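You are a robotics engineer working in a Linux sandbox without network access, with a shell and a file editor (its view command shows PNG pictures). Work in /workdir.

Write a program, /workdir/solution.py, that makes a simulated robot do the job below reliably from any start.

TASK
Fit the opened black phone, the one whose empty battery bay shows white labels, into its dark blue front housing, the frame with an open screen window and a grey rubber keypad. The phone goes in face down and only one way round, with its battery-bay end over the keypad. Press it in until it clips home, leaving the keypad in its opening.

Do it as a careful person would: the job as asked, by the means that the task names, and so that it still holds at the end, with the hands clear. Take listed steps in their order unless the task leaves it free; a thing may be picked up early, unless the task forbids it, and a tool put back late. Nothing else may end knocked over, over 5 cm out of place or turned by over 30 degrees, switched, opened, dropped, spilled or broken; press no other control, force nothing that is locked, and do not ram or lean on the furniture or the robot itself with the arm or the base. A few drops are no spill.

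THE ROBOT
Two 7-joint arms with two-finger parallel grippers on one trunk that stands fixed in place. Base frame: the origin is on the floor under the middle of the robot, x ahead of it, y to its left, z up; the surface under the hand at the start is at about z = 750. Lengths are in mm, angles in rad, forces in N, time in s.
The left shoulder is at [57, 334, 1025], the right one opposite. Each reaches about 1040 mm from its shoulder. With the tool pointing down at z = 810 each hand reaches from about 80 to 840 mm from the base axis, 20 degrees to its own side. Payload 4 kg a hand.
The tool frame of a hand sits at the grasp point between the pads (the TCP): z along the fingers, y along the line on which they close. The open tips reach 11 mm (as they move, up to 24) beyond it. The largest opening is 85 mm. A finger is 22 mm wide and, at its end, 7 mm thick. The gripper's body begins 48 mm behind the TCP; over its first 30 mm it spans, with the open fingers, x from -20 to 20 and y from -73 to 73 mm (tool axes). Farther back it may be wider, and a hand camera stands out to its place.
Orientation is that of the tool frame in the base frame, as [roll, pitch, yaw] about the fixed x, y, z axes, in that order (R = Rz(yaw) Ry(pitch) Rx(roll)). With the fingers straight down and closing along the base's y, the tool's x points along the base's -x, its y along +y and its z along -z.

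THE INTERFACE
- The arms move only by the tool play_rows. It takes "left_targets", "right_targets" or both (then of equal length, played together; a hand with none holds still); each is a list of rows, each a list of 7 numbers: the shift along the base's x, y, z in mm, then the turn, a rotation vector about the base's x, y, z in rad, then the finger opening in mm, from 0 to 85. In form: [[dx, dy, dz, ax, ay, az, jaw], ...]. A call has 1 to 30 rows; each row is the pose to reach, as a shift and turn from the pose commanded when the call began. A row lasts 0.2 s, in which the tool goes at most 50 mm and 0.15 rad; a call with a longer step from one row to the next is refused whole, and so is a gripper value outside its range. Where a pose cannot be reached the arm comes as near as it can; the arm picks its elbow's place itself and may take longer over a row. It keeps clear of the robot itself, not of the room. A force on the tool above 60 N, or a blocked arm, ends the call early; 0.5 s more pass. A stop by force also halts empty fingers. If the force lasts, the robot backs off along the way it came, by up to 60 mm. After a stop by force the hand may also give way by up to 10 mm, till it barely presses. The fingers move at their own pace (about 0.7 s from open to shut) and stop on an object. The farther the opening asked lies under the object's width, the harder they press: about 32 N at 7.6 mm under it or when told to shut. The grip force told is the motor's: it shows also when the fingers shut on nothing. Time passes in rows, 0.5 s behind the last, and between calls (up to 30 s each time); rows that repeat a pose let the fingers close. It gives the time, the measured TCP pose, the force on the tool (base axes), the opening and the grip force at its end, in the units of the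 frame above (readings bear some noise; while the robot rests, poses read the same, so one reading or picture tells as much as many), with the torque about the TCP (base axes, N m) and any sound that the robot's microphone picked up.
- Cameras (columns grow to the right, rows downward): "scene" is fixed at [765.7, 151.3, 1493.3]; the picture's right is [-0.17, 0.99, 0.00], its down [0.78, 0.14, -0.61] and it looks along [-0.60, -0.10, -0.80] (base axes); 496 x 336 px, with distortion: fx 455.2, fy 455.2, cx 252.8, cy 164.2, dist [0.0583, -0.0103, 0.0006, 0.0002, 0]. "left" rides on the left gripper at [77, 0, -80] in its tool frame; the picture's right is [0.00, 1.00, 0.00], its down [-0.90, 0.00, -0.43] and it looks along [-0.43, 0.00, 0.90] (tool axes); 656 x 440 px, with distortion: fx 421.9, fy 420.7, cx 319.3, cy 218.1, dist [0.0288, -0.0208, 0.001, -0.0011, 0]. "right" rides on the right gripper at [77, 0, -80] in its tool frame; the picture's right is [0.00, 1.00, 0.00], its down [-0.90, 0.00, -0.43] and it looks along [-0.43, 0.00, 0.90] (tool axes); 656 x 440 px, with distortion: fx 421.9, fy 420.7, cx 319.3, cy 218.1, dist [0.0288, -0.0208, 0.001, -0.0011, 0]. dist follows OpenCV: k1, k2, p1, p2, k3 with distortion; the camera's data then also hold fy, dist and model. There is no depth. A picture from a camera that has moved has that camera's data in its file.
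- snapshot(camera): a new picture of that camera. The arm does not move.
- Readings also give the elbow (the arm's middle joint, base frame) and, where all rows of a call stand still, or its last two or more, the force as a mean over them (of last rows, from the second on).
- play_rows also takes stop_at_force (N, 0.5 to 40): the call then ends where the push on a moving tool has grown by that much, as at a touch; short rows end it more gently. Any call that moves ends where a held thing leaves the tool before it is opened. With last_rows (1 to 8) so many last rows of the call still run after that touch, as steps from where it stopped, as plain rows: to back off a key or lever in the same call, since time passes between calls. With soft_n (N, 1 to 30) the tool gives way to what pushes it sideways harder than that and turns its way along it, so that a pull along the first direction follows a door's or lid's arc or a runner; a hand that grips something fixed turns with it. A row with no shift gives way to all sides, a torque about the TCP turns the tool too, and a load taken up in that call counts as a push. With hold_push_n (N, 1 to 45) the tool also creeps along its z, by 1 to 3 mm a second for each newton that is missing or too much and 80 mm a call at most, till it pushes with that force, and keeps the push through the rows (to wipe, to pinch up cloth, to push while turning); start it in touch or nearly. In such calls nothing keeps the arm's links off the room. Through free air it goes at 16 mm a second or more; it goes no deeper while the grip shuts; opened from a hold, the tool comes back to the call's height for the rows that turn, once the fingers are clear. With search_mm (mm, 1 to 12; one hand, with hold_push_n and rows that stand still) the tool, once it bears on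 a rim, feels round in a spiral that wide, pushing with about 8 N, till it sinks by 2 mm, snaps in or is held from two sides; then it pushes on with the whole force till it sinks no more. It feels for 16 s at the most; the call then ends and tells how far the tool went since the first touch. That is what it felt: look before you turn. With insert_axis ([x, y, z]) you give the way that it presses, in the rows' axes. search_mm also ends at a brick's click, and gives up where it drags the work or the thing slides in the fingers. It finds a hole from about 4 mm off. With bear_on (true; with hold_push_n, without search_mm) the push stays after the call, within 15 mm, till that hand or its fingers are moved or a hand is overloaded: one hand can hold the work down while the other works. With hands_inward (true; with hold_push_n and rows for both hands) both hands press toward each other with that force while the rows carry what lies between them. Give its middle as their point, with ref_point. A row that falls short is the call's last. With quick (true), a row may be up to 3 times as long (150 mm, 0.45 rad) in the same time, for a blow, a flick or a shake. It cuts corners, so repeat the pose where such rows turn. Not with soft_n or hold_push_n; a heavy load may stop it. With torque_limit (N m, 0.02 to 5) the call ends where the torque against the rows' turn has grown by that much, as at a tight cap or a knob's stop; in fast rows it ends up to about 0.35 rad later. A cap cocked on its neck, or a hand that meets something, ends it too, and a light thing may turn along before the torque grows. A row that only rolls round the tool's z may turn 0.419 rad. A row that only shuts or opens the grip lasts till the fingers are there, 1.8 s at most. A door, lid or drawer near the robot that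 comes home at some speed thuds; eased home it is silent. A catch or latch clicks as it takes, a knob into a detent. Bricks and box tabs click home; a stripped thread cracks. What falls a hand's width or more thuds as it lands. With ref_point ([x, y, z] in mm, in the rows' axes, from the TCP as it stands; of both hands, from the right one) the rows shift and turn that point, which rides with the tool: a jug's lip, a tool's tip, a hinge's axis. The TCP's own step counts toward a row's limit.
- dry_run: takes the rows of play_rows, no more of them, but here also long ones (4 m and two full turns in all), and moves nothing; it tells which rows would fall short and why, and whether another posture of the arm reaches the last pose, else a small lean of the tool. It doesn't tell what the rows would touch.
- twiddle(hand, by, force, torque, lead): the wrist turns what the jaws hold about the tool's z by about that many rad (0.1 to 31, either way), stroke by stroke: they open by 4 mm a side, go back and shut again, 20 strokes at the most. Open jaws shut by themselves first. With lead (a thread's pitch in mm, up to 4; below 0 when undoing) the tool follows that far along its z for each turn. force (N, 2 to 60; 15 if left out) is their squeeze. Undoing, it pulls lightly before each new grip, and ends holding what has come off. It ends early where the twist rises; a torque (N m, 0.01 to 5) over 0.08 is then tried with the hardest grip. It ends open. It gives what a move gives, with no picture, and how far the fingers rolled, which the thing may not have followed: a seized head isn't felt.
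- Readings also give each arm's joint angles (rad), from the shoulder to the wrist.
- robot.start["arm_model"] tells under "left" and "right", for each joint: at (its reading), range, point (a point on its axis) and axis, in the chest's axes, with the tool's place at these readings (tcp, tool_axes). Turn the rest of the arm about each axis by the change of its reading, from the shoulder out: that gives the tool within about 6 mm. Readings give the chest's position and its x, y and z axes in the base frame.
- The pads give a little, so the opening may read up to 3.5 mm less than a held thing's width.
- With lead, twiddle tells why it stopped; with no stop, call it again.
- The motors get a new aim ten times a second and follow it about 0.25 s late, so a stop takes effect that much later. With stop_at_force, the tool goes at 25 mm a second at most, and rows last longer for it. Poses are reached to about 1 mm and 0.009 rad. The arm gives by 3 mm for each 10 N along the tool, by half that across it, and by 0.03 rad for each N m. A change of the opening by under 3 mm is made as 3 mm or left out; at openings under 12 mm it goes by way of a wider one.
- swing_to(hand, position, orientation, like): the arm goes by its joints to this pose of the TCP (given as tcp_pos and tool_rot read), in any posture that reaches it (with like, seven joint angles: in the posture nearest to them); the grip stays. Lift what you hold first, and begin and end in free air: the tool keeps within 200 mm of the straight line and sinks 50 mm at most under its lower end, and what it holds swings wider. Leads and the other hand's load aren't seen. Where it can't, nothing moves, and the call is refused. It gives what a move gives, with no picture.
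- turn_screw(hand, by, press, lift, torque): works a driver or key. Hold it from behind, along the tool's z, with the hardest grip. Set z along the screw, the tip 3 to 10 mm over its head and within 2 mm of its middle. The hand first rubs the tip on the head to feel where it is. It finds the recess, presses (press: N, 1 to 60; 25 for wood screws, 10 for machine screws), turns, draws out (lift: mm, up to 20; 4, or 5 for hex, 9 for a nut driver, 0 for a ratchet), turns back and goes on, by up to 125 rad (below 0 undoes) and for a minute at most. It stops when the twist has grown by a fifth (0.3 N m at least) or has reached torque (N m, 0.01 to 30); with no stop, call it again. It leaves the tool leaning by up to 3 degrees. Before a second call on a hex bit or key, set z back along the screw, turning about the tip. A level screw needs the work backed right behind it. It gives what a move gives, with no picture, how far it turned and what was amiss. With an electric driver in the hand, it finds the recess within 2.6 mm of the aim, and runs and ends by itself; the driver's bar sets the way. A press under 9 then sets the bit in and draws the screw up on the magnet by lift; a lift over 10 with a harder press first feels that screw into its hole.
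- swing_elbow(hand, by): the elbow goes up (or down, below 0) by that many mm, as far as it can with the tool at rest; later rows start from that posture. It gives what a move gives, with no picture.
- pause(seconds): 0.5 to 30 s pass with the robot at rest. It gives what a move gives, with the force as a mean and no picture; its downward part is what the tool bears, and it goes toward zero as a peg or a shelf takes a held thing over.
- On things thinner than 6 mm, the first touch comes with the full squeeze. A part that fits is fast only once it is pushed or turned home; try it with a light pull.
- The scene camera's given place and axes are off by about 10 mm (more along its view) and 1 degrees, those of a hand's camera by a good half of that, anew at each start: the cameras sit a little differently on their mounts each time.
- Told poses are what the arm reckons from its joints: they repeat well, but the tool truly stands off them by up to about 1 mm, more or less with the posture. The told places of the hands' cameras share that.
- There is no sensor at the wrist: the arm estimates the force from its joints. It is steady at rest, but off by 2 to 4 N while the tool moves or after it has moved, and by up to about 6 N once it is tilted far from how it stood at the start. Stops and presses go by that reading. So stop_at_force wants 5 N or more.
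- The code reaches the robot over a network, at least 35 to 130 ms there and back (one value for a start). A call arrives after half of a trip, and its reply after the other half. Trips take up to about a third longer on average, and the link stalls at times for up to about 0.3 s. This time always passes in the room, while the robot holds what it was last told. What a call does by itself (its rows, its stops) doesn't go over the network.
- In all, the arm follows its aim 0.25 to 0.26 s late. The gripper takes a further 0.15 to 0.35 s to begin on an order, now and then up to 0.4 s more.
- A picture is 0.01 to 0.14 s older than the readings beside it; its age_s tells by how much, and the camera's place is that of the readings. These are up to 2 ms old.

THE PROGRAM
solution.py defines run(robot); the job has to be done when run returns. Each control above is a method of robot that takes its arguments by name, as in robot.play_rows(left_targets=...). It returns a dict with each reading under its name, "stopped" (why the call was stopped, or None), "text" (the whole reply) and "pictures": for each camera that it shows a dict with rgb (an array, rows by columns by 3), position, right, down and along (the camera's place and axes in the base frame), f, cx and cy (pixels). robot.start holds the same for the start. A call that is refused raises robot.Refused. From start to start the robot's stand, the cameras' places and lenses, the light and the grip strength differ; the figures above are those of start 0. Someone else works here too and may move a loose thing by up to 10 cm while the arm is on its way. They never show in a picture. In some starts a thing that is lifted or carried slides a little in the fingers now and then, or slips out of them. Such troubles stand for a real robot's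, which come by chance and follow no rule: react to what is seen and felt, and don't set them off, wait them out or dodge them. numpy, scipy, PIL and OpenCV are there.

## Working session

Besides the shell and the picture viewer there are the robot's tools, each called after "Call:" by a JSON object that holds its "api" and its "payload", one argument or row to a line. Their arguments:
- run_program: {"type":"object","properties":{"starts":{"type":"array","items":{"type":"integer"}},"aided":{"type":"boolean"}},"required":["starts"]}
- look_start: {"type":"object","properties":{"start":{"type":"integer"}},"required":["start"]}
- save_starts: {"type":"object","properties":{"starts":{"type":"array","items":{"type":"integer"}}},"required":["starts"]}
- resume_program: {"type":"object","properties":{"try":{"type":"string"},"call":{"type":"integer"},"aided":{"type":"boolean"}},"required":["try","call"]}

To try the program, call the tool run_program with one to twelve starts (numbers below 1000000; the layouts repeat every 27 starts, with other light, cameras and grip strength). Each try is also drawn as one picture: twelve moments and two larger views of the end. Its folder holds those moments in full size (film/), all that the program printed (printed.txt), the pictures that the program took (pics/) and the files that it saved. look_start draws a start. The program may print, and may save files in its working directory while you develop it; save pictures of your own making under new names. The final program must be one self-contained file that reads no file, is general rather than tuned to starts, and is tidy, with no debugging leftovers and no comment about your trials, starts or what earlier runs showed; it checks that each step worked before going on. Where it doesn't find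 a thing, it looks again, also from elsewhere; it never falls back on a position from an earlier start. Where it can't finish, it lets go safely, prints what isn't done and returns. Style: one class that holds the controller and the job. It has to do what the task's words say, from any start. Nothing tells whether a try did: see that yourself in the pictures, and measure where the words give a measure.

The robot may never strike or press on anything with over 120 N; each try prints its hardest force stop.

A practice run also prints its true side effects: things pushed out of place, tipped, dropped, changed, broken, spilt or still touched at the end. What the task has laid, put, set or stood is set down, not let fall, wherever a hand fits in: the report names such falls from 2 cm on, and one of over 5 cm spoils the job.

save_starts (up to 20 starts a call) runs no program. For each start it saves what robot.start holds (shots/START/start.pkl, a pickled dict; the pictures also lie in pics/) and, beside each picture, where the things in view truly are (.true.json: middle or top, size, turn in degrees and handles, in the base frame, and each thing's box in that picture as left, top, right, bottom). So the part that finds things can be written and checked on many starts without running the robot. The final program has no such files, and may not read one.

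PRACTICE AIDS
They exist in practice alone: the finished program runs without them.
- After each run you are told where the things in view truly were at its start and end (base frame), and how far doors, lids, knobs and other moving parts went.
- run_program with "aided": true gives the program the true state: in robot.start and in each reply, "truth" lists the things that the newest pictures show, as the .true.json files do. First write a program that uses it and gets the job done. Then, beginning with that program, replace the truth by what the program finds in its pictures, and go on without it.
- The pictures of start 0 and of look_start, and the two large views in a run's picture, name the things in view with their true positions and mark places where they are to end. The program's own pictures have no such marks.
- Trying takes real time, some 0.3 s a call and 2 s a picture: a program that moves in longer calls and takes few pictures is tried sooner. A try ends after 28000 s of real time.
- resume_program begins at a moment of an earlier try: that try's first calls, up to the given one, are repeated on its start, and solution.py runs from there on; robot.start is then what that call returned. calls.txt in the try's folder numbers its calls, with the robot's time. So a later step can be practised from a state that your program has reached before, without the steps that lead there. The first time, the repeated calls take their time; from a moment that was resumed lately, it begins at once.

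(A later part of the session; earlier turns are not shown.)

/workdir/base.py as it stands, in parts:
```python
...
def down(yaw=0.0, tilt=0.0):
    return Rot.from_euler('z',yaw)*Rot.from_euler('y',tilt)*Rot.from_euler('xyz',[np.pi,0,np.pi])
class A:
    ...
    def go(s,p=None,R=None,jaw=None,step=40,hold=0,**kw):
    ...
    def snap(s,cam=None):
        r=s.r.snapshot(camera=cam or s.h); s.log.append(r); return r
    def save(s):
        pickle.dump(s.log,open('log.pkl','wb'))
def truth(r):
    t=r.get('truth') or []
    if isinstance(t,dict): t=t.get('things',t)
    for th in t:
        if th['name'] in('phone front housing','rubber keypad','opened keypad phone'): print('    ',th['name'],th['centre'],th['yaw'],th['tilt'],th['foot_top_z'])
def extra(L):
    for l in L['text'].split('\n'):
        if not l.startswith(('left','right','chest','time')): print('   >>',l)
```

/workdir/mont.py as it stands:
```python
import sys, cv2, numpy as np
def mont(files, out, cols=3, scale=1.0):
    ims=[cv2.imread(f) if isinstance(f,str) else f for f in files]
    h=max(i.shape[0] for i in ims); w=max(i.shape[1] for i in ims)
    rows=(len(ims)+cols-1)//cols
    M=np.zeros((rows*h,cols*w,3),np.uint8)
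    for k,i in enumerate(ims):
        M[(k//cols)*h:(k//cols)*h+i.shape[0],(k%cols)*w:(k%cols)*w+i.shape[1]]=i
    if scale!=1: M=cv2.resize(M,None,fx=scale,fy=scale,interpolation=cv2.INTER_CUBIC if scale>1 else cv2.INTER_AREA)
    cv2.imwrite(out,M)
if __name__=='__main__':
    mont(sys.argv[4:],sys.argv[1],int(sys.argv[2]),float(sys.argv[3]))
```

View /workdir/tmp/m.png

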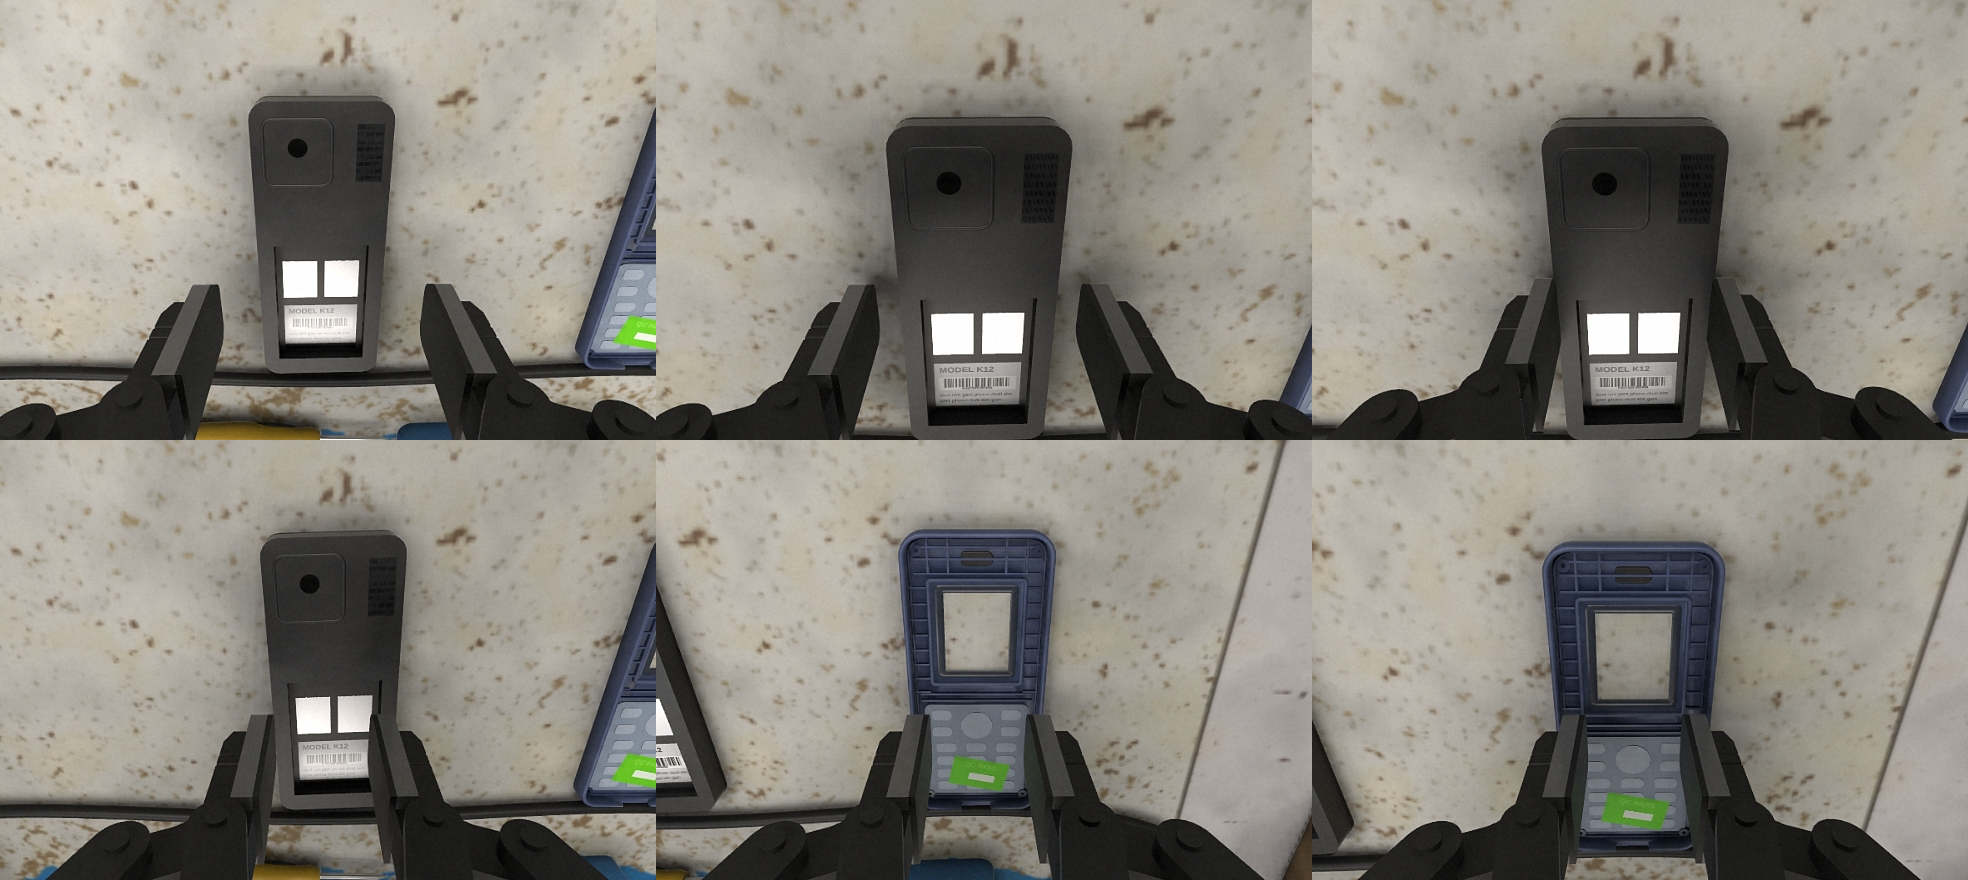

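```bash
cd /workdir; cat base.py > solution.py; cat >> solution.py <<'E'
def get(r,name):
    for th in r['truth']:
        if th['name']==name: return th
def run(robot):
    a=A(robot,'right')
    a.go([380,0,900],down())
    r=a.snap()
    for z,jaw in ((778,30),(778,30),(777,38),(775,30),(779,41)):
        a.go([410,get(r,'opened keypad phone')['centre'][1],810],jaw=62,hold=3); r=a.snap(); truth(r)
        c=get(r,'opened keypad phone')['centre']
        print('=== grip',z,jaw)
        a.go([c[0],c[1],z],step=10)
        a.go(jaw=jaw,hold=5)
        ok=True
        for dz in (3,5,10,14):
            L=a.go(a.p+[0,0,dz],step=5)
            if L['stopped']: ok=False; break
        r=a.snap(); truth(r)
        if ok:
            a.go([c[0],c[1],z],step=10)
            a.go(jaw=62,hold=4)
    a.save()
E
```

```text
(no output)
```

Call:
{"api": "run_program", "payload": {
  "starts": [0,6],
  "aided": true
}}

```text
start 0: the program ran to its end; ended at 64 s after 57 calls; force stops 0; side effects: none; picture: runs/006_start0/film.png
truly, at the start (base frame, mm): phone front housing middle [410.0, 140.0, 754.0], turned 90.0 degrees; hot air station plug middle [510.0, 350.0, 783.0], turned 90.0 degrees; charging hub plug middle [510.0, 447.0, 783.0], turned 90.0 degrees; hot air handpiece middle [584.0, -188.0, 795.0], turned -180.0 degrees; red screwdriver middle [536.0, -38.0, 756.0], turned 98.0 degrees; yellow screwdriver middle [513.0, -28.0, 756.0], turned 87.0 degrees; grey phone battery middle [545.0, 200.0, 753.0], turned 172.0 degrees; hot air station middle [545.0, -266.0, 817.0], turned -90.0 degrees; hot air heat knob middle [469.0, -252.0, 808.0], turned to -0.0 degrees (shut -120.0, open 120.0); board brush middle [625.0, -20.0,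 758.0], turned 94.0 degrees; hot air cradle middle [593.0, -188.0, 780.0], turned 90.0 degrees; cream socket adaptor middle [739.0, 233.0, 841.0], turned 80.0 degrees; blue phone battery middle [605.0, 175.0, 753.0], turned -160.0 degrees; steel power unit middle [730.0, 311.0, 786.0], turned 107.0 degrees; hot air switch middle [474.0, -295.0, 807.0], turned to 12.0 degrees (shut 12.0, open -12.0); hot air station flex middle [513.0, 118.0, 757.0]
truly, at the end (base frame, mm): phone front housing middle [410.0, 140.0, 754.0], turned 90.0 degrees; opened keypad phone middle [411.0, 4.0, 756.0], turned 89.0 degrees; yellow screwdriver middle [513.0, -28.0, 756.0], turned 87.0 degrees; rubber keypad middle [441.0, 140.0, 751.0], turned 90.0 degrees; red screwdriver middle [536.0, -38.0, 756.0], turned 98.0 degrees; hot air station flex middle [513.0, 118.0, 757.0]; parts tray middle [550.0, 95.0, 759.0], turned 92.0 degrees; hot air station plug middle [510.0, 350.0, 783.0], turned 90.0 degrees; board brush middle [625.0, -20.0, 758.0], turned 94.0 degrees; charging hub plug middle [510.0, 447.0, 783.0], turned 90.0 degrees; grey phone battery middle [545.0, 200.0, 753.0], turned 172.0 degrees; blue phone battery middle [605.0, 175.0, 753.0], turned -160.0 degrees; hot air cradle middle [593.0, -188.0, 780.0], turned 90.0 degrees; cream socket adaptor middle [739.0, 233.0, 841.0], turned 80.0 degrees; hot air handpiece middle [584.0, -188.0, 795.0], turned -180.0 degrees; steel power unit middle [730.0, 311.0, 786.0], turned 107.0 degrees
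truly, parts that move: hot air heat knob turns from -120 (shut) to 120 (open) degrees: -0 at the start, -0 to -0 on the way, -0 at the end; hot air switch turns from 12 (shut) to -12 (open) degrees: 12 at the start, 12 to 12 on the way, 12 at the end
 []
go [411.  -3. 778.] -> [411.6, -2.0, 784.5] [-3.136, 0.0, -3.14] F [-0.4, 0.5, 2.0] T [-0.06, -0.03, 0.18] w 30.0 0.1 None []
go [411.  -3. 783.] -> [411.8, -2.4, 788.7] [-3.138, 0.0, -3.14] F [-1.0, 1.5, -0.2] T [-0.03, -0.09, 0.14] w 29.6 0.1 None []
go [411.  -3. 793.] -> [411.6, -1.5, 799.3] [-3.138, 0.0, -3.14] F [-0.9, 0.1, -0.6] T [-0.06, -0.03, 0.34] w 29.6 0.0 None []
go [411.  -3. 807.] -> [412.4, -1.9, 813.6] [-3.138, 0.002, -3.14] F [-2.0, 2.9, -0.5] T [-0.33, -0.17, 0.12] w 29.6 0.1 None []
     phone front housing [410.0, 140.0, 754.0] 90.0 0 [750.0, 757.0]
     opened keypad phone [411.0, 4.0, 756.0] 89.0 1 [750.0, 761.0]
     rubber keypad [441.0, 140.0, 751.0] 90.0 0 [750.0, 753.0]
go [411.  -3. 775.] -> [412.0, -1.7, 784.2] [-3.136, 0.002, -3.14] F [-1.3, 1.1, 9.0] T [-0.29, -0.1, 0.17] w 30.0 0.8 None []
go [411.  -3. 775.] -> [412.0, -1.6, 784.4] [-3.136, 0.0, -3.14] F [-0.5, 1.9, 2.7] T [-0.21, -0.1, 0.13] w 62.0 0.0 None []
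go [410.   4. 810.] -> [410.2, 4.6, 816.2] [-3.136, 0.0, -3.14] F [-0.8, 1.1, 1.0] T [0.09, -0.02, -0.15] w 62.0 0.0 None []
     phone front housing [410.0, 140.0, 754.0] 90.0 0 [750.0, 757.0]
     opened keypad phone [411.0, 4.0, 756.0] 89.0 1 [750.0, 761.0]
     rubber keypad [441.0, 140.0, 751.0] 90.0 0 [750.0, 753.0]
=== grip 779 41
go [411.   4. 779.] -> [411.2, 4.9, 784.6] [-3.135, 0.0, -3.14] F [-1.2, 1.5, 3.0] T [-0.14, -0.04, 0.17] w 62.0 0.1 None []
go [411.   4. 779.] -> [411.2, 4.8, 785.5] [-3.137, 0.0, -3.14] F [-1.3, 1.7, 2.6] T [-0.17, -0.03, 0.13] w 41.0 0.1 None []
go [411.   4. 782.] -> [412.3, 4.8, 788.0] [-3.137, 0.0, -3.14] F [-1.3, 1.2, 2.1] T [-0.1, 0.0, 0.08] w 41.0 0.1 None []
go [411.   4. 787.] -> [411.7, 4.8, 793.1] [-3.137, 0.0, -3.14] F [-0.6, 1.9, 0.5] T [-0.06, -0.04, 0.0] w 41.0 0.0 None []
go [411.   4. 797.] -> [411.7, 5.4, 803.8] [-3.137, 0.0, -3.14] F [-1.6, 1.1, 1.1] T [0.02, -0.13, 0.07] w 41.0 0.0 None []
go [411.   4. 811.] -> [412.1, 5.4, 817.3] [-3.137, 0.0, -3.14] F [-1.2, 0.0, 0.3] T [0.21, -0.05, 0.07] w 41.0 0.2 None []
     phone front housing [410.0, 140.0, 754.0] 90.0 0 [750.0, 757.0]
     opened keypad phone [411.0, 4.0, 756.0] 89.0 1 [750.0, 761.0]
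     rubber keypad [441.0, 140.0, 751.0] 90.0 0 [750.0, 753.0]
go [411.   4. 779.] -> [411.4, 4.8, 784.9] [-3.135, -0.002, -3.14] F [-1.8, 2.1, 3.1] T [-0.27, -0.08, 0.33] w 41.0 0.0 None []
go [411.   4. 779.] -> [411.5, 4.8, 784.9] [-3.135, 0.0, -3.14] F [-1.7, 2.1, 3.1] T [-0.27, -0.06, 0.33] w 62.0 0.1 None []

start 6: the program ran to its end; ended at 63 s after 57 calls; force stops 0; side effects: none; picture: runs/006_start6/film.png
truly, at the start (base frame, mm): phone front housing middle [410.0, 140.0, 754.0], turned 90.0 degrees; hot air station plug middle [510.0, 350.0, 783.0], turned 90.0 degrees; hot air heat knob middle [469.0, -252.0, 808.0], turned to -0.0 degrees (shut -120.0, open 120.0); hot air station middle [545.0, -266.0, 817.0], turned -90.0 degrees; charging hub plug middle [510.0, 447.0, 783.0], turned 90.0 degrees; yellow screwdriver middle [513.0, -28.0, 756.0], turned 87.0 degrees; hot air switch middle [474.0, -295.0, 807.0], turned to 12.0 degrees (shut 12.0, open -12.0); hot air handpiece middle [584.0, -188.0, 795.0], turned -180.0 degrees; red screwdriver middle [536.0, -38.0, 756.0], turned 98.0 degrees; opened keypad phone middle [410.0, 0.0, 756.0], turned 90.0 degrees; grey phone battery middle [545.0, 200.0, 753.0], turned 172.0 degrees; hot air cradle middle [593.0, -188.0, 780.0], turned 90.0 degrees; rubber keypad middle [441.0, 140.0, 751.0], turned 90.0 degrees; hot air station flex middle [513.0, 118.0, 757.0]; board brush middle [625.0, -20.0, 758.0], turned 94.0 degrees; blue phone battery middle [605.0, 175.0, 753.0], turned -160.0 degrees
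truly, at the end (base frame, mm): phone front housing middle [410.0, 140.0, 754.0], turned 90.0 degrees; opened keypad phone middle [410.0, 0.0, 756.0], turned 90.0 degrees; yellow screwdriver middle [513.0, -28.0, 756.0], turned 87.0 degrees; red screwdriver middle [536.0, -38.0, 756.0], turned 98.0 degrees; rubber keypad middle [441.0, 140.0, 751.0], turned 90.0 degrees; hot air station flex middle [513.0, 118.0, 757.0]; parts tray middle [550.0, 95.0, 759.0], turned 92.0 degrees; board brush middle [625.0, -20.0, 758.0], turned 94.0 degrees; grey phone battery middle [545.0, 200.0, 753.0], turned 172.0 degrees; blue phone battery middle [605.0, 175.0, 753.0], turned -160.0 degrees; hot air handpiece middle [584.0, -188.0, 795.0], turned -180.0 degrees; hot air station plug middle [510.0, 350.0, 783.0], turned 90.0 degrees; board shield middle [695.0, -30.0, 752.0], turned 93.0 degrees; charging hub plug middle [510.0, 447.0, 783.0], turned 90.0 degrees; cracked phone shell middle [702.0, -65.0, 753.0], turned 91.0 degrees; hot air station middle [545.0, -266.0, 817.0], turned -90.0 degrees
truly, parts that move: hot air heat knob turns from -120 (shut) to 120 (open) degrees: -0 at the start, -0 to -0 on the way, -0 at the end; hot air switch turns from 12 (shut) to -12 (open) degrees: 12 at the start, 12 to 12 on the way, 12 at the end
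 [409.7, -0.0, 777.5] [-3.142, -0.002, -3.14] F [2.9, 0.5, 0.5] T [-0.01, 0.32, -0.01] w 46.4 43.7 None []
go [410.   0. 783.] -> [410.7, -0.7, 783.5] [-3.142, -0.002, -3.14] F [0.7, 0.4, -0.2] T [0.0, 0.07, -0.06] w 46.4 43.9 None []
go [410.   0. 793.] -> [410.3, -0.3, 793.4] [-3.142, -0.002, -3.141] F [1.1, 2.0, 1.5] T [-0.31, 0.11, 0.07] w 46.4 43.5 None []
go [410.   0. 807.] -> [409.7, 0.1, 807.6] [-3.142, -0.002, -3.141] F [1.0, 1.1, 1.8] T [-0.22, 0.07, -0.15] w 46.4 43.5 None []
     phone front housing [410.0, 140.0, 754.0] 90.0 0 [750.0, 757.0]
     opened keypad phone [410.0, 0.0, 788.0] 90.0 1 [782.0, 793.0]
     rubber keypad [441.0, 140.0, 751.0] 90.0 0 [750.0, 753.0]
go [410.   0. 775.] -> [409.2, 0.0, 775.4] [3.142, -0.004, -3.14] F [2.1, 1.2, 3.5] T [-0.23, 0.23, -0.07] w 46.4 43.7 None []
go [410.   0. 775.] -> [409.9, -0.0, 774.9] [3.14, -0.002, -3.14] F [2.0, 0.9, 0.6] T [-0.18, 0.3, -0.05] w 62.5 0.2 None []
go [410.   0. 810.] -> [410.1, -0.3, 810.3] [3.14, -0.002, 3.141] F [1.5, 1.9, 1.5] T [-0.26, 0.2, -0.12] w 62.5 0.0 None []
     phone front housing [410.0, 140.0, 754.0] 90.0 0 [750.0, 757.0]
     opened keypad phone [410.0, 0.0, 756.0] 90.0 1 [750.0, 761.0]
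     rubber keypad [441.0, 140.0, 751.0] 90.0 0 [750.0, 753.0]
=== grip 779 41
go [410.   0. 779.] -> [409.6, -0.2, 778.8] [3.142, -0.004, -3.14] F [1.2, 2.8, 1.9] T [-0.49, 0.13, 0.01] w 62.5 0.0 None []
go [410.   0. 779.] -> [409.7, -0.3, 779.1] [3.142, -0.004, -3.14] F [1.3, 3.0, 2.0] T [-0.5, 0.14, 0.0] w 46.4 29.4 None []
go [410.   0. 782.] -> [410.8, 0.4, 782.3] [3.142, -0.004, 3.141] F [0.8, 0.3, 1.0] T [-0.09, 0.0, -0.03] w 46.4 29.6 None []
go [410.   0. 787.] -> [409.7, -0.1, 786.9] [3.14, -0.004, -3.14] F [1.0, 1.3, 0.3] T [-0.32, 0.09, -0.02] w 46.4 29.2 None []
go [410.   0. 797.] -> [409.7, -0.4, 797.0] [3.142, -0.004, -3.14] F [0.5, 1.1, -0.2] T [-0.25, -0.06, -0.07] w 46.4 29.8 None []
go [410.   0. 811.] -> [409.3, -0.4, 810.9] [3.142, -0.004, 3.141] F [0.1, 2.1, 1.5] T [-0.37, -0.04, -0.1] w 46.4 29.8 None []
     phone front housing [410.0, 140.0, 754.0] 90.0 0 [750.0, 757.0]
     opened keypad phone [410.0, -1.0, 788.0] 90.0 1 [782.0, 793.0]
     rubber keypad [441.0, 140.0, 751.0] 90.0 0 [750.0, 753.0]
go [410.   0. 779.] -> [409.3, 0.0, 778.9] [3.142, -0.004, -3.14] F [1.6, 0.9, 0.6] T [-0.13, 0.29, -0.08] w 46.4 29.9 None []
go [410.   0. 779.] -> [409.8, -0.2, 778.9] [3.142, -0.004, -3.14] F [1.8, 0.8, 0.5] T [-0.13, 0.28, -0.08] w 62.7 0.0 None []
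```

```bash
cd /workdir; grep -v -e housing -e rubber runs/006_start0/printed.txt | head -40 | cut -c1-260; echo; grep -v -e housing -e rubber runs/006_start6/printed.txt | grep -e === -e opened -e stopped
```

```text
go [380.   0. 900.] -> [379.1, -0.2, 899.8] [-3.14, 0.002, -3.142] F [0.0, 0.9, 3.0] T [-0.04, 0.13, 0.15] w 85.0 0.0 None []
go [410.   0. 810.] -> [409.5, -0.2, 809.8] [3.142, 0.002, -3.142] F [-0.4, -0.2, 0.1] T [-0.13, -0.07, 0.09] w 62.4 0.0 None []
     opened keypad phone [410.0, 0.0, 756.0] 90.0 1 [750.0, 761.0]
=== grip 778 30
go [410.   0. 778.] -> [410.1, -0.1, 777.0] [-3.14, 0.0, -3.142] F [-1.6, 0.0, 1.7] T [-0.04, -0.11, 0.15] w 62.4 0.0 None []
go [410.   0. 778.] -> [409.6, -0.1, 777.7] [-3.14, 0.002, -3.142] F [-0.9, -0.4, 1.4] T [0.04, -0.04, 0.15] w 46.4 31.6 None []
go [410.   0. 781.] -> [409.5, -0.3, 780.6] [-3.14, 0.0, -3.142] F [-1.0, 0.5, -0.1] T [-0.12, -0.09, 0.11] w 46.4 31.9 None []
go [410.   0. 786.] -> [410.4, 0.2, 785.9] [3.142, 0.0, -3.142] F [-1.0, 0.9, -0.1] T [-0.13, -0.01, 0.04] w 46.4 31.0 None []
go [410.   0. 796.] -> [410.4, -0.1, 796.0] [3.142, 0.002, -3.142] F [-0.5, 1.5, -1.2] T [-0.34, 0.16, 0.01] w 46.4 31.4 None []
go [410.   0. 810.] -> [409.4, -0.2, 809.6] [3.142, 0.002, -3.142] F [-0.6, 2.0, 0.3] T [-0.23, 0.31, 0.14] w 46.4 32.1 None []
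     opened keypad phone [410.0, 0.0, 788.0] 90.0 1 [782.0, 793.0]
go [410.   0. 778.] -> [410.0, -0.0, 777.7] [-3.14, 0.0, -3.14] F [-1.2, 1.6, 1.1] T [-0.18, -0.05, 0.1] w 46.4 31.8 None []
go [410.   0. 778.] -> [410.0, -0.1, 777.7] [-3.14, 0.0, -3.142] F [-1.0, 1.5, 1.0] T [-0.2, -0.08, 0.1] w 62.4 0.0 None []
go [410.   0. 810.] -> [409.7, 0.3, 810.1] [-3.14, 0.0, -3.142] F [-0.7, 0.4, 2.0] T [0.29, -0.05, -0.08] w 62.4 0.1 None []
     opened keypad phone [411.0, 0.0, 756.0] 90.0 1 [750.0, 761.0]
=== grip 778 30
go [411.   0. 778.] -> [410.2, -0.2, 777.3] [-3.14, 0.0, -3.14] F [-1.0, 1.3, 1.8] T [-0.18, 0.01, 0.31] w 62.4 0.1 None []
go [411.   0. 778.] -> [410.8, 0.0, 777.8] [-3.14, 0.0, -3.14] F [-1.7, 1.3, 1.5] T [-0.18, -0.04, 0.33] w 46.4 31.4 None []
go [411.   0. 781.] -> [411.1, 0.1, 780.8] [-3.14, 0.0, -3.142] F [-2.0, 1.9, -0.8] T [-0.22, -0.18, 0.14] w 46.4 31.8 None []
go [411.   0. 786.] -> [410.8, -0.1, 785.5] [-3.14, 0.0, -3.142] F [-1.5, 1.7, -1.0] T [-0.2, 0.02, 0.17] w 46.4 31.3 None []
go [411.   0. 796.] -> [411.0, 0.1, 796.3] [-3.14, 0.0, -3.14] F [-1.0, 0.5, 0.7] T [0.07, -0.03, 0.17] w 46.4 32.1 None []
go [411.   0. 810.] -> [411.3, -0.2, 810.1] [-3.14, -0.002, -3.142] F [-0.7, 1.4, -0.5] T [-0.05, 0.09, 0.0] w 46.4 31.7 None []
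     opened keypad phone [411.0, 0.0, 788.0] 90.0 1 [782.0, 793.0]
go [411.   0. 778.] -> [411.5, 1.0, 784.4] [-3.138, -0.002, -3.14] F [-1.2, 0.2, 2.1] T [0.02, -0.04, 0.11] w 29.6 0.2 stopped in row 4 (right hand): the held thing left the tool; the commanded pose is now the measured one []
go [411.   0. 778.] -> [411.5, 1.1, 784.5] [-3.138, -0.002, -3.14] F [-0.8, 0.7, 0.6] T [0.05, -0.03, 0.1] w 61.6 0.0 None []
go [410.   0. 810.] -> [410.2, 1.0, 816.5] [-3.138, -0.002, -3.14] F [-0.3, 0.8, 0.5] T [-0.04, 0.17, 0.0] w 61.6 0.1 None []
     opened keypad phone [411.0, -5.0, 756.0] 90.0 1 [750.0, 761.0]
=== grip 777 38
go [411.  -5. 777.] -> [411.3, -4.3, 782.8] [-3.138, -0.002, -3.14] F [-1.7, 1.5, 1.9] T [-0.09, 0.0, 0.21] w 61.6 0.1 None []
go [411.  -5. 777.] -> [411.7, -4.6, 783.6] [-3.136, -0.002, -3.14] F [-1.0, 1.4, 3.8] T [-0.15, -0.07, 0.18] w 37.8 0.0 None []
go [411.  -5. 780.] -> [412.0, -3.7, 786.2] [-3.138, -0.002, -3.14] F [-0.7, 0.7, 0.3] T [-0.09, -0.06, 0.13] w 37.4 0.0 None []
go [411.  -5. 785.] -> [411.5, -4.1, 791.1] [-3.138, -0.002, -3.14] F [-0.9, 0.9, -1.6] T [-0.12, -0.09, 0.23] w 37.4 0.1 None []
go [411.  -5. 795.] -> [411.6, -4.0, 801.6] [-3.138, -0.002, -3.14] F [-1.8, 2.3, -0.6] T [-0.38, -0.19, 0.04] w 37.4 0.1 None []
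go [411.  -5. 809.] -> [412.0, -3.9, 815.6] [-3.138, -0.002, 3.141] F [-2.7, 0.7, -0.8] T [-0.13, -0.35, 0.17] w 37.4 0.1 None []
     opened keypad phone [411.0, -2.0, 756.0] 89.0 1 [750.0, 761.0]
go [411.  -5. 777.] -> [411.7, -3.7, 783.8] [-3.138, -0.002, -3.14] F [-1.2, 1.4, 4.2] T [-0.04, -0.12, 0.21] w 37.4 0.8 None []
go [411.  -5. 777.] -> [411.7, -3.7, 783.8] [-3.138, -0.002, -3.14] F [-1.0, 0.9, 2.9] T [-0.02, -0.13, 0.23] w 61.6 0.1 None []
go [410.  -2. 810.] -> [410.5, -0.9, 816.2] [-3.138, -0.002, -3.14] F [0.3, 2.1, 0.1] T [-0.3, 0.14, 0.21] w 61.6 0.0 None []
     opened keypad phone [411.0, -3.0, 756.0] 89.0 1 [750.0, 761.0]
=== grip 775 30

     opened keypad phone [410.0, 0.0, 756.0] 90.0 1 [750.0, 761.0]
=== grip 778 30
     opened keypad phone [410.0, 0.0, 788.0] 90.0 1 [782.0, 793.0]
     opened keypad phone [410.0, 0.0, 756.0] 90.0 1 [750.0, 761.0]
=== grip 778 30
     opened keypad phone [410.0, -1.0, 788.0] 90.0 1 [783.0, 794.0]
     opened keypad phone [410.0, 0.0, 756.0] 90.0 1 [750.0, 761.0]
=== grip 777 38
     opened keypad phone [410.0, 0.0, 788.0] 90.0 1 [782.0, 793.0]
     opened keypad phone [410.0, 0.0, 756.0] 90.0 1 [750.0, 761.0]
=== grip 775 30
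     opened keypad phone [410.0, 0.0, 788.0] 90.0 1 [782.0, 793.0]
     opened keypad phone [410.0, 0.0, 756.0] 90.0 1 [750.0, 761.0]
=== grip 779 41
     opened keypad phone [410.0, -1.0, 788.0] 90.0 1 [782.0, 793.0]
```

```bash
cd /workdir; cat base.py > solution.py; cat >> solution.py <<'E'
def run(robot):
    a=A(robot,'right')
    a.go([380,0,900],down())
    a.go([410,0,810],jaw=62,hold=3); truth(a.snap())
    a.go([410,0,778.0],step=10); truth(a.snap())
    a.go(jaw=30,hold=5); truth(a.snap())
    a.go([410,0,795],step=10); truth(a.snap())
    a.go([410,140,795],step=20); truth(a.snap())
    a.go([410,140,787],step=10); truth(a.snap())
    for k in range(22):
        L=a.go(a.p-[0,0,1],hold=2); extra(L)
        if k%2: truth(a.snap())
        if L['right_contact_force'][2]>35 or L['stopped']: break
    truth(a.snap())
    a.go(a.p+[0,0,6],hold=2); truth(a.snap())
    a.go(a.p+[0,0,10],hold=2); truth(a.snap())
    a.go(a.p-[0,0,8],hold=2); truth(a.snap())
    a.go(a.p,jaw=62,hold=5); truth(a.snap())
    a.go([410,140,810]); truth(a.snap())
    a.go([410,140,810],down(np.pi/2)); truth(a.snap())
    a.go([410,100,800],down(np.pi/2)); truth(a.snap())
    a.save()
E
```

```text
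(no output)
```

Call:
{"api": "run_program", "payload": {
  "starts": [6],
  "aided": true
}}

```text
start 6: the program ran to its end; ended at 48 s after 61 calls; force stops 0; side effects: none; picture: runs/007_start6/film.png
truly, at the start (base frame, mm): phone front housing middle [410.0, 140.0, 754.0], turned 90.0 degrees; hot air station plug middle [510.0, 350.0, 783.0], turned 90.0 degrees; hot air heat knob middle [469.0, -252.0, 808.0], turned to -0.0 degrees (shut -120.0, open 120.0); hot air station middle [545.0, -266.0, 817.0], turned -90.0 degrees; charging hub plug middle [510.0, 447.0, 783.0], turned 90.0 degrees; yellow screwdriver middle [513.0, -28.0, 756.0], turned 87.0 degrees; hot air switch middle [474.0, -295.0, 807.0], turned to 12.0 degrees (shut 12.0, open -12.0); hot air handpiece middle [584.0, -188.0, 795.0], turned -180.0 degrees; red screwdriver middle [536.0, -38.0, 756.0], turned 98.0 degrees; opened keypad phone middle [410.0, 0.0, 756.0], turned 90.0 degrees; grey phone battery middle [545.0, 200.0, 753.0], turned 172.0 degrees; hot air cradle middle [593.0, -188.0, 780.0], turned 90.0 degrees; rubber keypad middle [441.0, 140.0, 751.0], turned 90.0 degrees; hot air station flex middle [513.0, 118.0, 757.0]; board brush middle [625.0, -20.0, 758.0], turned 94.0 degrees; blue phone battery middle [605.0, 175.0, 753.0], turned -160.0 degrees
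truly, at the end (base frame, mm): phone front housing middle [411.0, 142.0, 754.0], turned 90.0 degrees; opened keypad phone middle [411.0, 142.0, 759.0], turned 90.0 degrees; rubber keypad middle [442.0, 142.0, 751.0], turned 90.0 degrees; hot air station flex middle [514.0, 118.0, 757.0]; parts tray middle [550.0, 95.0, 759.0], turned 92.0 degrees; grey phone battery middle [545.0, 200.0, 753.0], turned 172.0 degrees; yellow screwdriver middle [513.0, -28.0, 756.0], turned 87.0 degrees; red screwdriver middle [536.0, -38.0, 756.0], turned 98.0 degrees; blue phone battery middle [605.0, 175.0, 753.0], turned -160.0 degrees; board brush middle [625.0, -20.0, 758.0], turned 94.0 degrees; hot air station plug middle [510.0, 350.0, 783.0], turned 90.0 degrees; charging hub plug middle [510.0, 447.0, 783.0], turned 90.0 degrees; board shield middle [695.0, -30.0, 752.0], turned 93.0 degrees; cracked phone shell middle [702.0, -65.0, 753.0], turned 91.0 degrees; hot air handpiece middle [584.0, -188.0, 795.0], turned -180.0 degrees; black phone charger middle [510.0, 544.0, 792.0], turned 90.0 degrees
truly, parts that move: hot air heat knob turns from -120 (shut) to 120 (open) degrees: -0 at the start, -0 to -0 on the way, -0 at the end; hot air switch turns from 12 (shut) to -12 (open) degrees: 12 at the start, 12 to 12 on the way, 12 at the end
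     phone front housing [412.0, 143.0, 754.0] 90.0 0 [750.0, 757.0]
     opened keypad phone [412.0, 143.0, 758.0] 90.0 0 [753.0, 764.0]
     rubber keypad [443.0, 143.0, 751.0] 90.0 0 [750.0, 753.0]
go [410. 140. 771.] -> [411.8, 143.0, 780.5] [3.128, 0.004, 3.142] F [1.2, 0.0, 13.7] T [0.33, 0.15, 0.02] w 46.4 43.6 None []
     phone front housing [412.0, 143.0, 754.0] 90.0 0 [750.0, 757.0]
     opened keypad phone [412.0, 143.0, 759.0] 90.0 0 [753.0, 764.0]
     rubber keypad [443.0, 143.0, 751.0] 90.0 0 [750.0, 753.0]
go [410. 140. 781.] -> [409.9, 140.1, 781.0] [-3.14, 0.002, 3.141] F [0.3, 1.1, 0.3] T [-0.2, -0.1, -0.11] w 46.4 43.5 None []
     phone front housing [410.0, 140.0, 754.0] 90.0 1 [750.0, 758.0]
     opened keypad phone [411.0, 140.0, 759.0] 90.0 1 [753.0, 765.0]
     rubber keypad [441.0, 140.0, 752.0] 90.0 1 [750.0, 753.0]
go [410. 140. 773.] -> [410.6, 141.2, 780.6] [3.131, 0.002, -3.139] F [-0.8, 0.0, 13.1] T [-0.13, 0.15, -0.05] w 46.4 44.3 None []
     phone front housing [411.0, 141.0, 754.0] 90.0 0 [750.0, 757.0]
     opened keypad phone [411.0, 141.0, 759.0] 90.0 0 [753.0, 764.0]
     rubber keypad [442.0, 141.0, 751.0] 90.0 0 [750.0, 753.0]
go [410. 140. 773.] -> [410.6, 141.2, 780.7] [3.13, 0.002, -3.139] F [0.9, 2.1, 1.5] T [-0.3, 0.09, -0.09] w 62.5 0.0 None []
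     phone front housing [411.0, 142.0, 754.0] 90.0 0 [750.0, 757.0]
     opened keypad phone [411.0, 142.0, 759.0] 90.0 0 [753.0, 764.0]
     rubber keypad [442.0, 142.0, 751.0] 90.0 0 [750.0, 753.0]
go [410. 140. 810.] -> [410.1, 139.1, 809.9] [3.138, 0.002, 3.141] F [1.9, 0.9, 0.8] T [-0.07, 0.17, 0.0] w 62.5 0.1 None []
     phone front housing [411.0, 142.0, 754.0] 90.0 0 [750.0, 757.0]
     opened keypad phone [411.0, 142.0, 759.0] 90.0 0 [753.0, 764.0]
     rubber keypad [442.0, 142.0, 751.0] 90.0 0 [750.0, 753.0]
go [410. 140. 810.] -> [410.5, 139.5, 810.4] [3.141, 0.002, -1.571] F [2.0, -0.9, 1.0] T [0.12, 0.19, -0.04] w 62.5 0.1 None []
     phone front housing [411.0, 142.0, 754.0] 90.0 0 [750.0, 757.0]
     opened keypad phone [411.0, 142.0, 759.0] 90.0 0 [753.0, 764.0]
     rubber keypad [442.0, 142.0, 751.0] 90.0 0 [750.0, 753.0]
go [410. 100. 800.] -> [409.9, 99.9, 800.5] [-3.138, 0.002, -1.571] F [1.4, 1.2, 1.4] T [-0.22, 0.18, -0.13] w 62.5 0.1 None []
     phone front housing [411.0, 142.0, 754.0] 90.0 0 [750.0, 757.0]
     opened keypad phone [411.0, 142.0, 759.0] 90.0 0 [753.0, 764.0]
     rubber keypad [442.0, 142.0, 751.0] 90.0 0 [750.0, 753.0]
```

```bash
cd /workdir; grep -v -e rubber $(ls -d runs/*_start6 | tail -1)/printed.txt | cut -c1-260
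```

```text
go [380.   0. 900.] -> [379.2, 0.7, 899.7] [-3.14, 0.0, 3.141] F [0.6, 0.7, 1.2] T [-0.1, 0.09, 0.01] w 85.1 0.1 None []
go [410.   0. 810.] -> [410.1, 0.2, 809.6] [-3.14, 0.0, 3.141] F [2.4, 0.2, -0.5] T [0.03, 0.22, -0.07] w 62.5 0.1 None []
     phone front housing [410.0, 140.0, 754.0] 90.0 0 [750.0, 757.0]
     opened keypad phone [410.0, 0.0, 756.0] 90.0 1 [750.0, 761.0]
go [410.   0. 778.] -> [409.5, 0.4, 777.4] [-3.14, 0.0, 3.141] F [1.4, 2.2, -0.6] T [-0.39, 0.1, -0.07] w 62.5 0.1 None []
     phone front housing [410.0, 140.0, 754.0] 90.0 0 [750.0, 757.0]
     opened keypad phone [410.0, 0.0, 756.0] 90.0 1 [750.0, 761.0]
go [410.   0. 778.] -> [409.5, -0.3, 777.7] [-3.14, 0.0, 3.141] F [3.2, 1.4, 2.6] T [-0.26, 0.35, -0.09] w 46.4 43.8 None []
     phone front housing [410.0, 140.0, 754.0] 90.0 0 [750.0, 757.0]
     opened keypad phone [410.0, -1.0, 756.0] 90.0 1 [750.0, 761.0]
go [410.   0. 795.] -> [410.4, -0.5, 795.8] [-3.14, 0.0, 3.141] F [1.0, 0.1, -0.2] T [-0.04, 0.1, -0.13] w 46.4 43.2 None []
     phone front housing [410.0, 140.0, 754.0] 90.0 0 [750.0, 757.0]
     opened keypad phone [411.0, -1.0, 774.0] 90.0 1 [768.0, 779.0]
go [410. 140. 795.] -> [409.3, 139.5, 794.5] [-3.138, 0.0, -3.14] F [1.3, 0.6, -0.1] T [-0.05, 0.17, -0.18] w 46.4 44.1 None []
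     phone front housing [410.0, 140.0, 754.0] 90.0 0 [750.0, 757.0]
     opened keypad phone [410.0, 139.0, 773.0] 90.0 1 [767.0, 778.0]
go [410. 140. 787.] -> [410.0, 140.1, 787.0] [-3.14, 0.0, 3.141] F [-0.9, 0.1, 2.8] T [-0.01, -0.27, 0.01] w 46.4 44.2 None []
     phone front housing [410.0, 140.0, 754.0] 90.0 0 [750.0, 757.0]
     opened keypad phone [411.0, 140.0, 765.0] 90.0 1 [759.0, 771.0]
go [410. 140. 786.] -> [410.0, 139.7, 785.9] [-3.14, 0.0, 3.141] F [-0.4, 0.7, 2.2] T [-0.1, -0.18, 0.02] w 46.4 43.3 None []
go [410. 140. 785.] -> [410.1, 139.9, 784.8] [-3.14, 0.0, 3.141] F [0.7, -0.1, 1.7] T [0.02, -0.05, -0.03] w 46.4 44.0 None []
     phone front housing [410.0, 140.0, 754.0] 90.0 0 [750.0, 757.0]
     opened keypad phone [411.0, 140.0, 763.0] 90.0 1 [757.0, 769.0]
go [410. 140. 784.] -> [410.3, 139.9, 783.7] [-3.14, 0.0, 3.141] F [0.9, 0.4, 1.5] T [-0.04, 0.07, -0.01] w 46.4 44.3 None []
go [410. 140. 783.] -> [410.0, 139.8, 782.5] [-3.14, 0.0, 3.141] F [2.8, -0.5, 1.7] T [0.04, 0.31, -0.02] w 46.4 44.0 None []
     phone front housing [410.0, 140.0, 754.0] 90.0 0 [750.0, 757.0]
     opened keypad phone [411.0, 140.0, 761.0] 90.0 1 [755.0, 766.0]
go [410. 140. 782.] -> [410.0, 139.8, 782.6] [-3.14, 0.0, 3.141] F [2.8, -0.5, 1.6] T [0.02, 0.32, -0.01] w 46.4 43.8 None []
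go [410. 140. 781.] -> [410.1, 139.8, 781.3] [-3.14, 0.0, 3.141] F [2.4, 0.1, 1.8] T [-0.02, 0.27, 0.01] w 46.4 43.9 None []
     phone front housing [410.0, 140.0, 754.0] 90.0 0 [750.0, 757.0]
     opened keypad phone [411.0, 140.0, 759.0] 90.0 1 [754.0, 765.0]
go [410. 140. 780.] -> [410.0, 139.8, 780.0] [-3.14, 0.0, 3.141] F [0.9, -0.2, 2.5] T [0.01, 0.01, 0.02] w 46.4 44.3 None []
go [410. 140. 779.] -> [409.9, 140.4, 780.9] [3.14, 0.0, -3.14] F [0.7, -0.7, 4.2] T [0.17, 0.06, 0.02] w 46.4 43.7 None []
   >> heard: snap
     phone front housing [410.0, 140.0, 754.0] 90.0 1 [750.0, 758.0]
     opened keypad phone [411.0, 140.0, 759.0] 90.0 1 [753.0, 765.0]
go [410. 140. 778.] -> [410.0, 140.4, 780.8] [3.136, 0.0, -3.14] F [0.7, -1.0, 5.9] T [0.22, 0.07, 0.03] w 46.4 43.7 None []
go [410. 140. 777.] -> [410.1, 140.4, 780.8] [3.136, 0.0, -3.14] F [0.4, -1.5, 7.6] T [0.24, 0.08, 0.03] w 46.4 44.0 None []
     phone front housing [410.0, 140.0, 754.0] 90.0 1 [750.0, 758.0]
     opened keypad phone [411.0, 141.0, 759.0] 90.0 1 [753.0, 764.0]
go [410. 140. 776.] -> [410.3, 140.6, 780.7] [3.135, 0.0, -3.14] F [0.1, -2.0, 9.1] T [0.26, 0.09, 0.04] w 46.4 43.6 None []
go [410. 140. 775.] -> [410.5, 140.8, 780.7] [3.133, 0.0, -3.14] F [-0.3, -2.6, 10.8] T [0.28, 0.1, 0.04] w 46.4 43.7 None []
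     phone front housing [411.0, 141.0, 754.0] 90.0 1 [750.0, 758.0]
     opened keypad phone [411.0, 141.0, 759.0] 90.0 1 [753.0, 764.0]
go [410. 140. 774.] -> [410.6, 141.0, 780.7] [3.133, 0.002, -3.14] F [0.1, -2.3, 10.5] T [0.28, 0.11, 0.03] w 46.4 44.0 None []
go [410. 140. 773.] -> [410.7, 141.2, 780.6] [3.133, 0.002, -3.142] F [0.4, -3.0, 12.1] T [0.28, 0.11, 0.03] w 46.4 43.7 None []
     phone front housing [411.0, 141.0, 754.0] 90.0 0 [750.0, 758.0]
     opened keypad phone [411.0, 141.0, 759.0] 90.0 1 [753.0, 764.0]
go [410. 140. 772.] -> [410.7, 141.4, 780.6] [3.129, 0.002, -3.141] F [0.4, -2.5, 13.2] T [0.33, 0.15, 0.02] w 46.4 43.8 None []
go [410. 140. 771.] -> [410.8, 141.6, 780.5] [3.129, 0.002, -3.141] F [0.2, -3.0, 14.8] T [0.33, 0.16, 0.02] w 46.4 44.3 None []
     phone front housing [411.0, 142.0, 754.0] 90.0 0 [750.0, 757.0]
     opened keypad phone [412.0, 142.0, 759.0] 90.0 0 [753.0, 764.0]
go [410. 140. 770.] -> [411.0, 141.8, 780.5] [3.128, 0.002, 3.142] F [-0.1, -3.5, 16.4] T [0.32, 0.18, 0.03] w 46.4 43.7 None []
go [410. 140. 769.] -> [411.1, 142.1, 780.3] [3.128, 0.002, -3.14] F [-0.4, -4.0, 18.1] T [0.31, 0.19, 0.04] w 46.4 43.6 None []
     phone front housing [412.0, 142.0, 754.0] 90.0 0 [750.0, 757.0]
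     opened keypad phone [412.0, 142.0, 759.0] 90.0 0 [753.0, 764.0]
go [410. 140. 768.] -> [411.2, 142.3, 780.3] [3.128, 0.002, -3.14] F [-0.4, -3.2, 19.2] T [0.29, 0.2, 0.03] w 46.4 44.0 None []
go [410. 140. 767.] -> [411.4, 142.5, 780.3] [3.128, 0.002, -3.14] F [-0.6, -3.7, 20.8] T [0.29, 0.21, 0.03] w 46.4 43.9 None []
     phone front housing [412.0, 143.0, 754.0] 90.0 0 [750.0, 757.0]
     opened keypad phone [412.0, 143.0, 758.0] 90.0 0 [753.0, 764.0]
go [410. 140. 766.] -> [411.6, 142.7, 780.4] [3.128, 0.004, -3.14] F [-0.9, -4.2, 22.4] T [0.27, 0.22, 0.03] w 46.4 43.7 None []
go [410. 140. 765.] -> [411.7, 142.9, 780.4] [3.128, 0.004, -3.14] F [-1.2, -4.7, 23.9] T [0.27, 0.24, 0.03] w 46.4 43.6 None []
     phone front housing [412.0, 143.0, 754.0] 90.0 0 [750.0, 757.0]
     opened keypad phone [412.0, 143.0, 758.0] 90.0 0 [753.0, 764.0]
     phone front housing [412.0, 143.0, 754.0] 90.0 0 [750.0, 757.0]
     opened keypad phone [412.0, 143.0, 758.0] 90.0 0 [753.0, 764.0]
go [410. 140. 771.] -> [411.8, 143.0, 780.5] [3.128, 0.004, 3.142] F [1.2, 0.0, 13.7] T [0.33, 0.15, 0.02] w 46.4 43.6 None []
     phone front housing [412.0, 143.0, 754.0] 90.0 0 [750.0, 757.0]
     opened keypad phone [412.0, 143.0, 759.0] 90.0 0 [753.0, 764.0]
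go [410. 140. 781.] -> [409.9, 140.1, 781.0] [-3.14, 0.002, 3.141] F [0.3, 1.1, 0.3] T [-0.2, -0.1, -0.11] w 46.4 43.5 None []
     phone front housing [410.0, 140.0, 754.0] 90.0 1 [750.0, 758.0]
     opened keypad phone [411.0, 140.0, 759.0] 90.0 1 [753.0, 765.0]
go [410. 140. 773.] -> [410.6, 141.2, 780.6] [3.131, 0.002, -3.139] F [-0.8, 0.0, 13.1] T [-0.13, 0.15, -0.05] w 46.4 44.3 None []
     phone front housing [411.0, 141.0, 754.0] 90.0 0 [750.0, 757.0]
     opened keypad phone [411.0, 141.0, 759.0] 90.0 0 [753.0, 764.0]
go [410. 140. 773.] -> [410.6, 141.2, 780.7] [3.13, 0.002, -3.139] F [0.9, 2.1, 1.5] T [-0.3, 0.09, -0.09] w 62.5 0.0 None []
     phone front housing [411.0, 142.0, 754.0] 90.0 0 [750.0, 757.0]
     opened keypad phone [411.0, 142.0, 759.0] 90.0 0 [753.0, 764.0]
go [410. 140. 810.] -> [410.1, 139.1, 809.9] [3.138, 0.002, 3.141] F [1.9, 0.9, 0.8] T [-0.07, 0.17, 0.0] w 62.5 0.1 None []
     phone front housing [411.0, 142.0, 754.0] 90.0 0 [750.0, 757.0]
     opened keypad phone [411.0, 142.0, 759.0] 90.0 0 [753.0, 764.0]
go [410. 140. 810.] -> [410.5, 139.5, 810.4] [3.141, 0.002, -1.571] F [2.0, -0.9, 1.0] T [0.12, 0.19, -0.04] w 62.5 0.1 None []
     phone front housing [411.0, 142.0, 754.0] 90.0 0 [750.0, 757.0]
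     opened keypad phone [411.0, 142.0, 759.0] 90.0 0 [753.0, 764.0]
go [410. 100. 800.] -> [409.9, 99.9, 800.5] [-3.138, 0.002, -1.571] F [1.4, 1.2, 1.4] T [-0.22, 0.18, -0.13] w 62.5 0.1 None []
     phone front housing [411.0, 142.0, 754.0] 90.0 0 [750.0, 757.0]
     opened keypad phone [411.0, 142.0, 759.0] 90.0 0 [753.0, 764.0]
```

```bash
cd /workdir; f=($(ls runs/007_start6/pics/*right.png)); echo ${#f[@]}; python3 mont.py tmp/m.png 3 1 ${f[4]} ${f[5]} ${f[6]} ${f[10]} ${f[-3]} ${f[-1]}
```

```text
26
```

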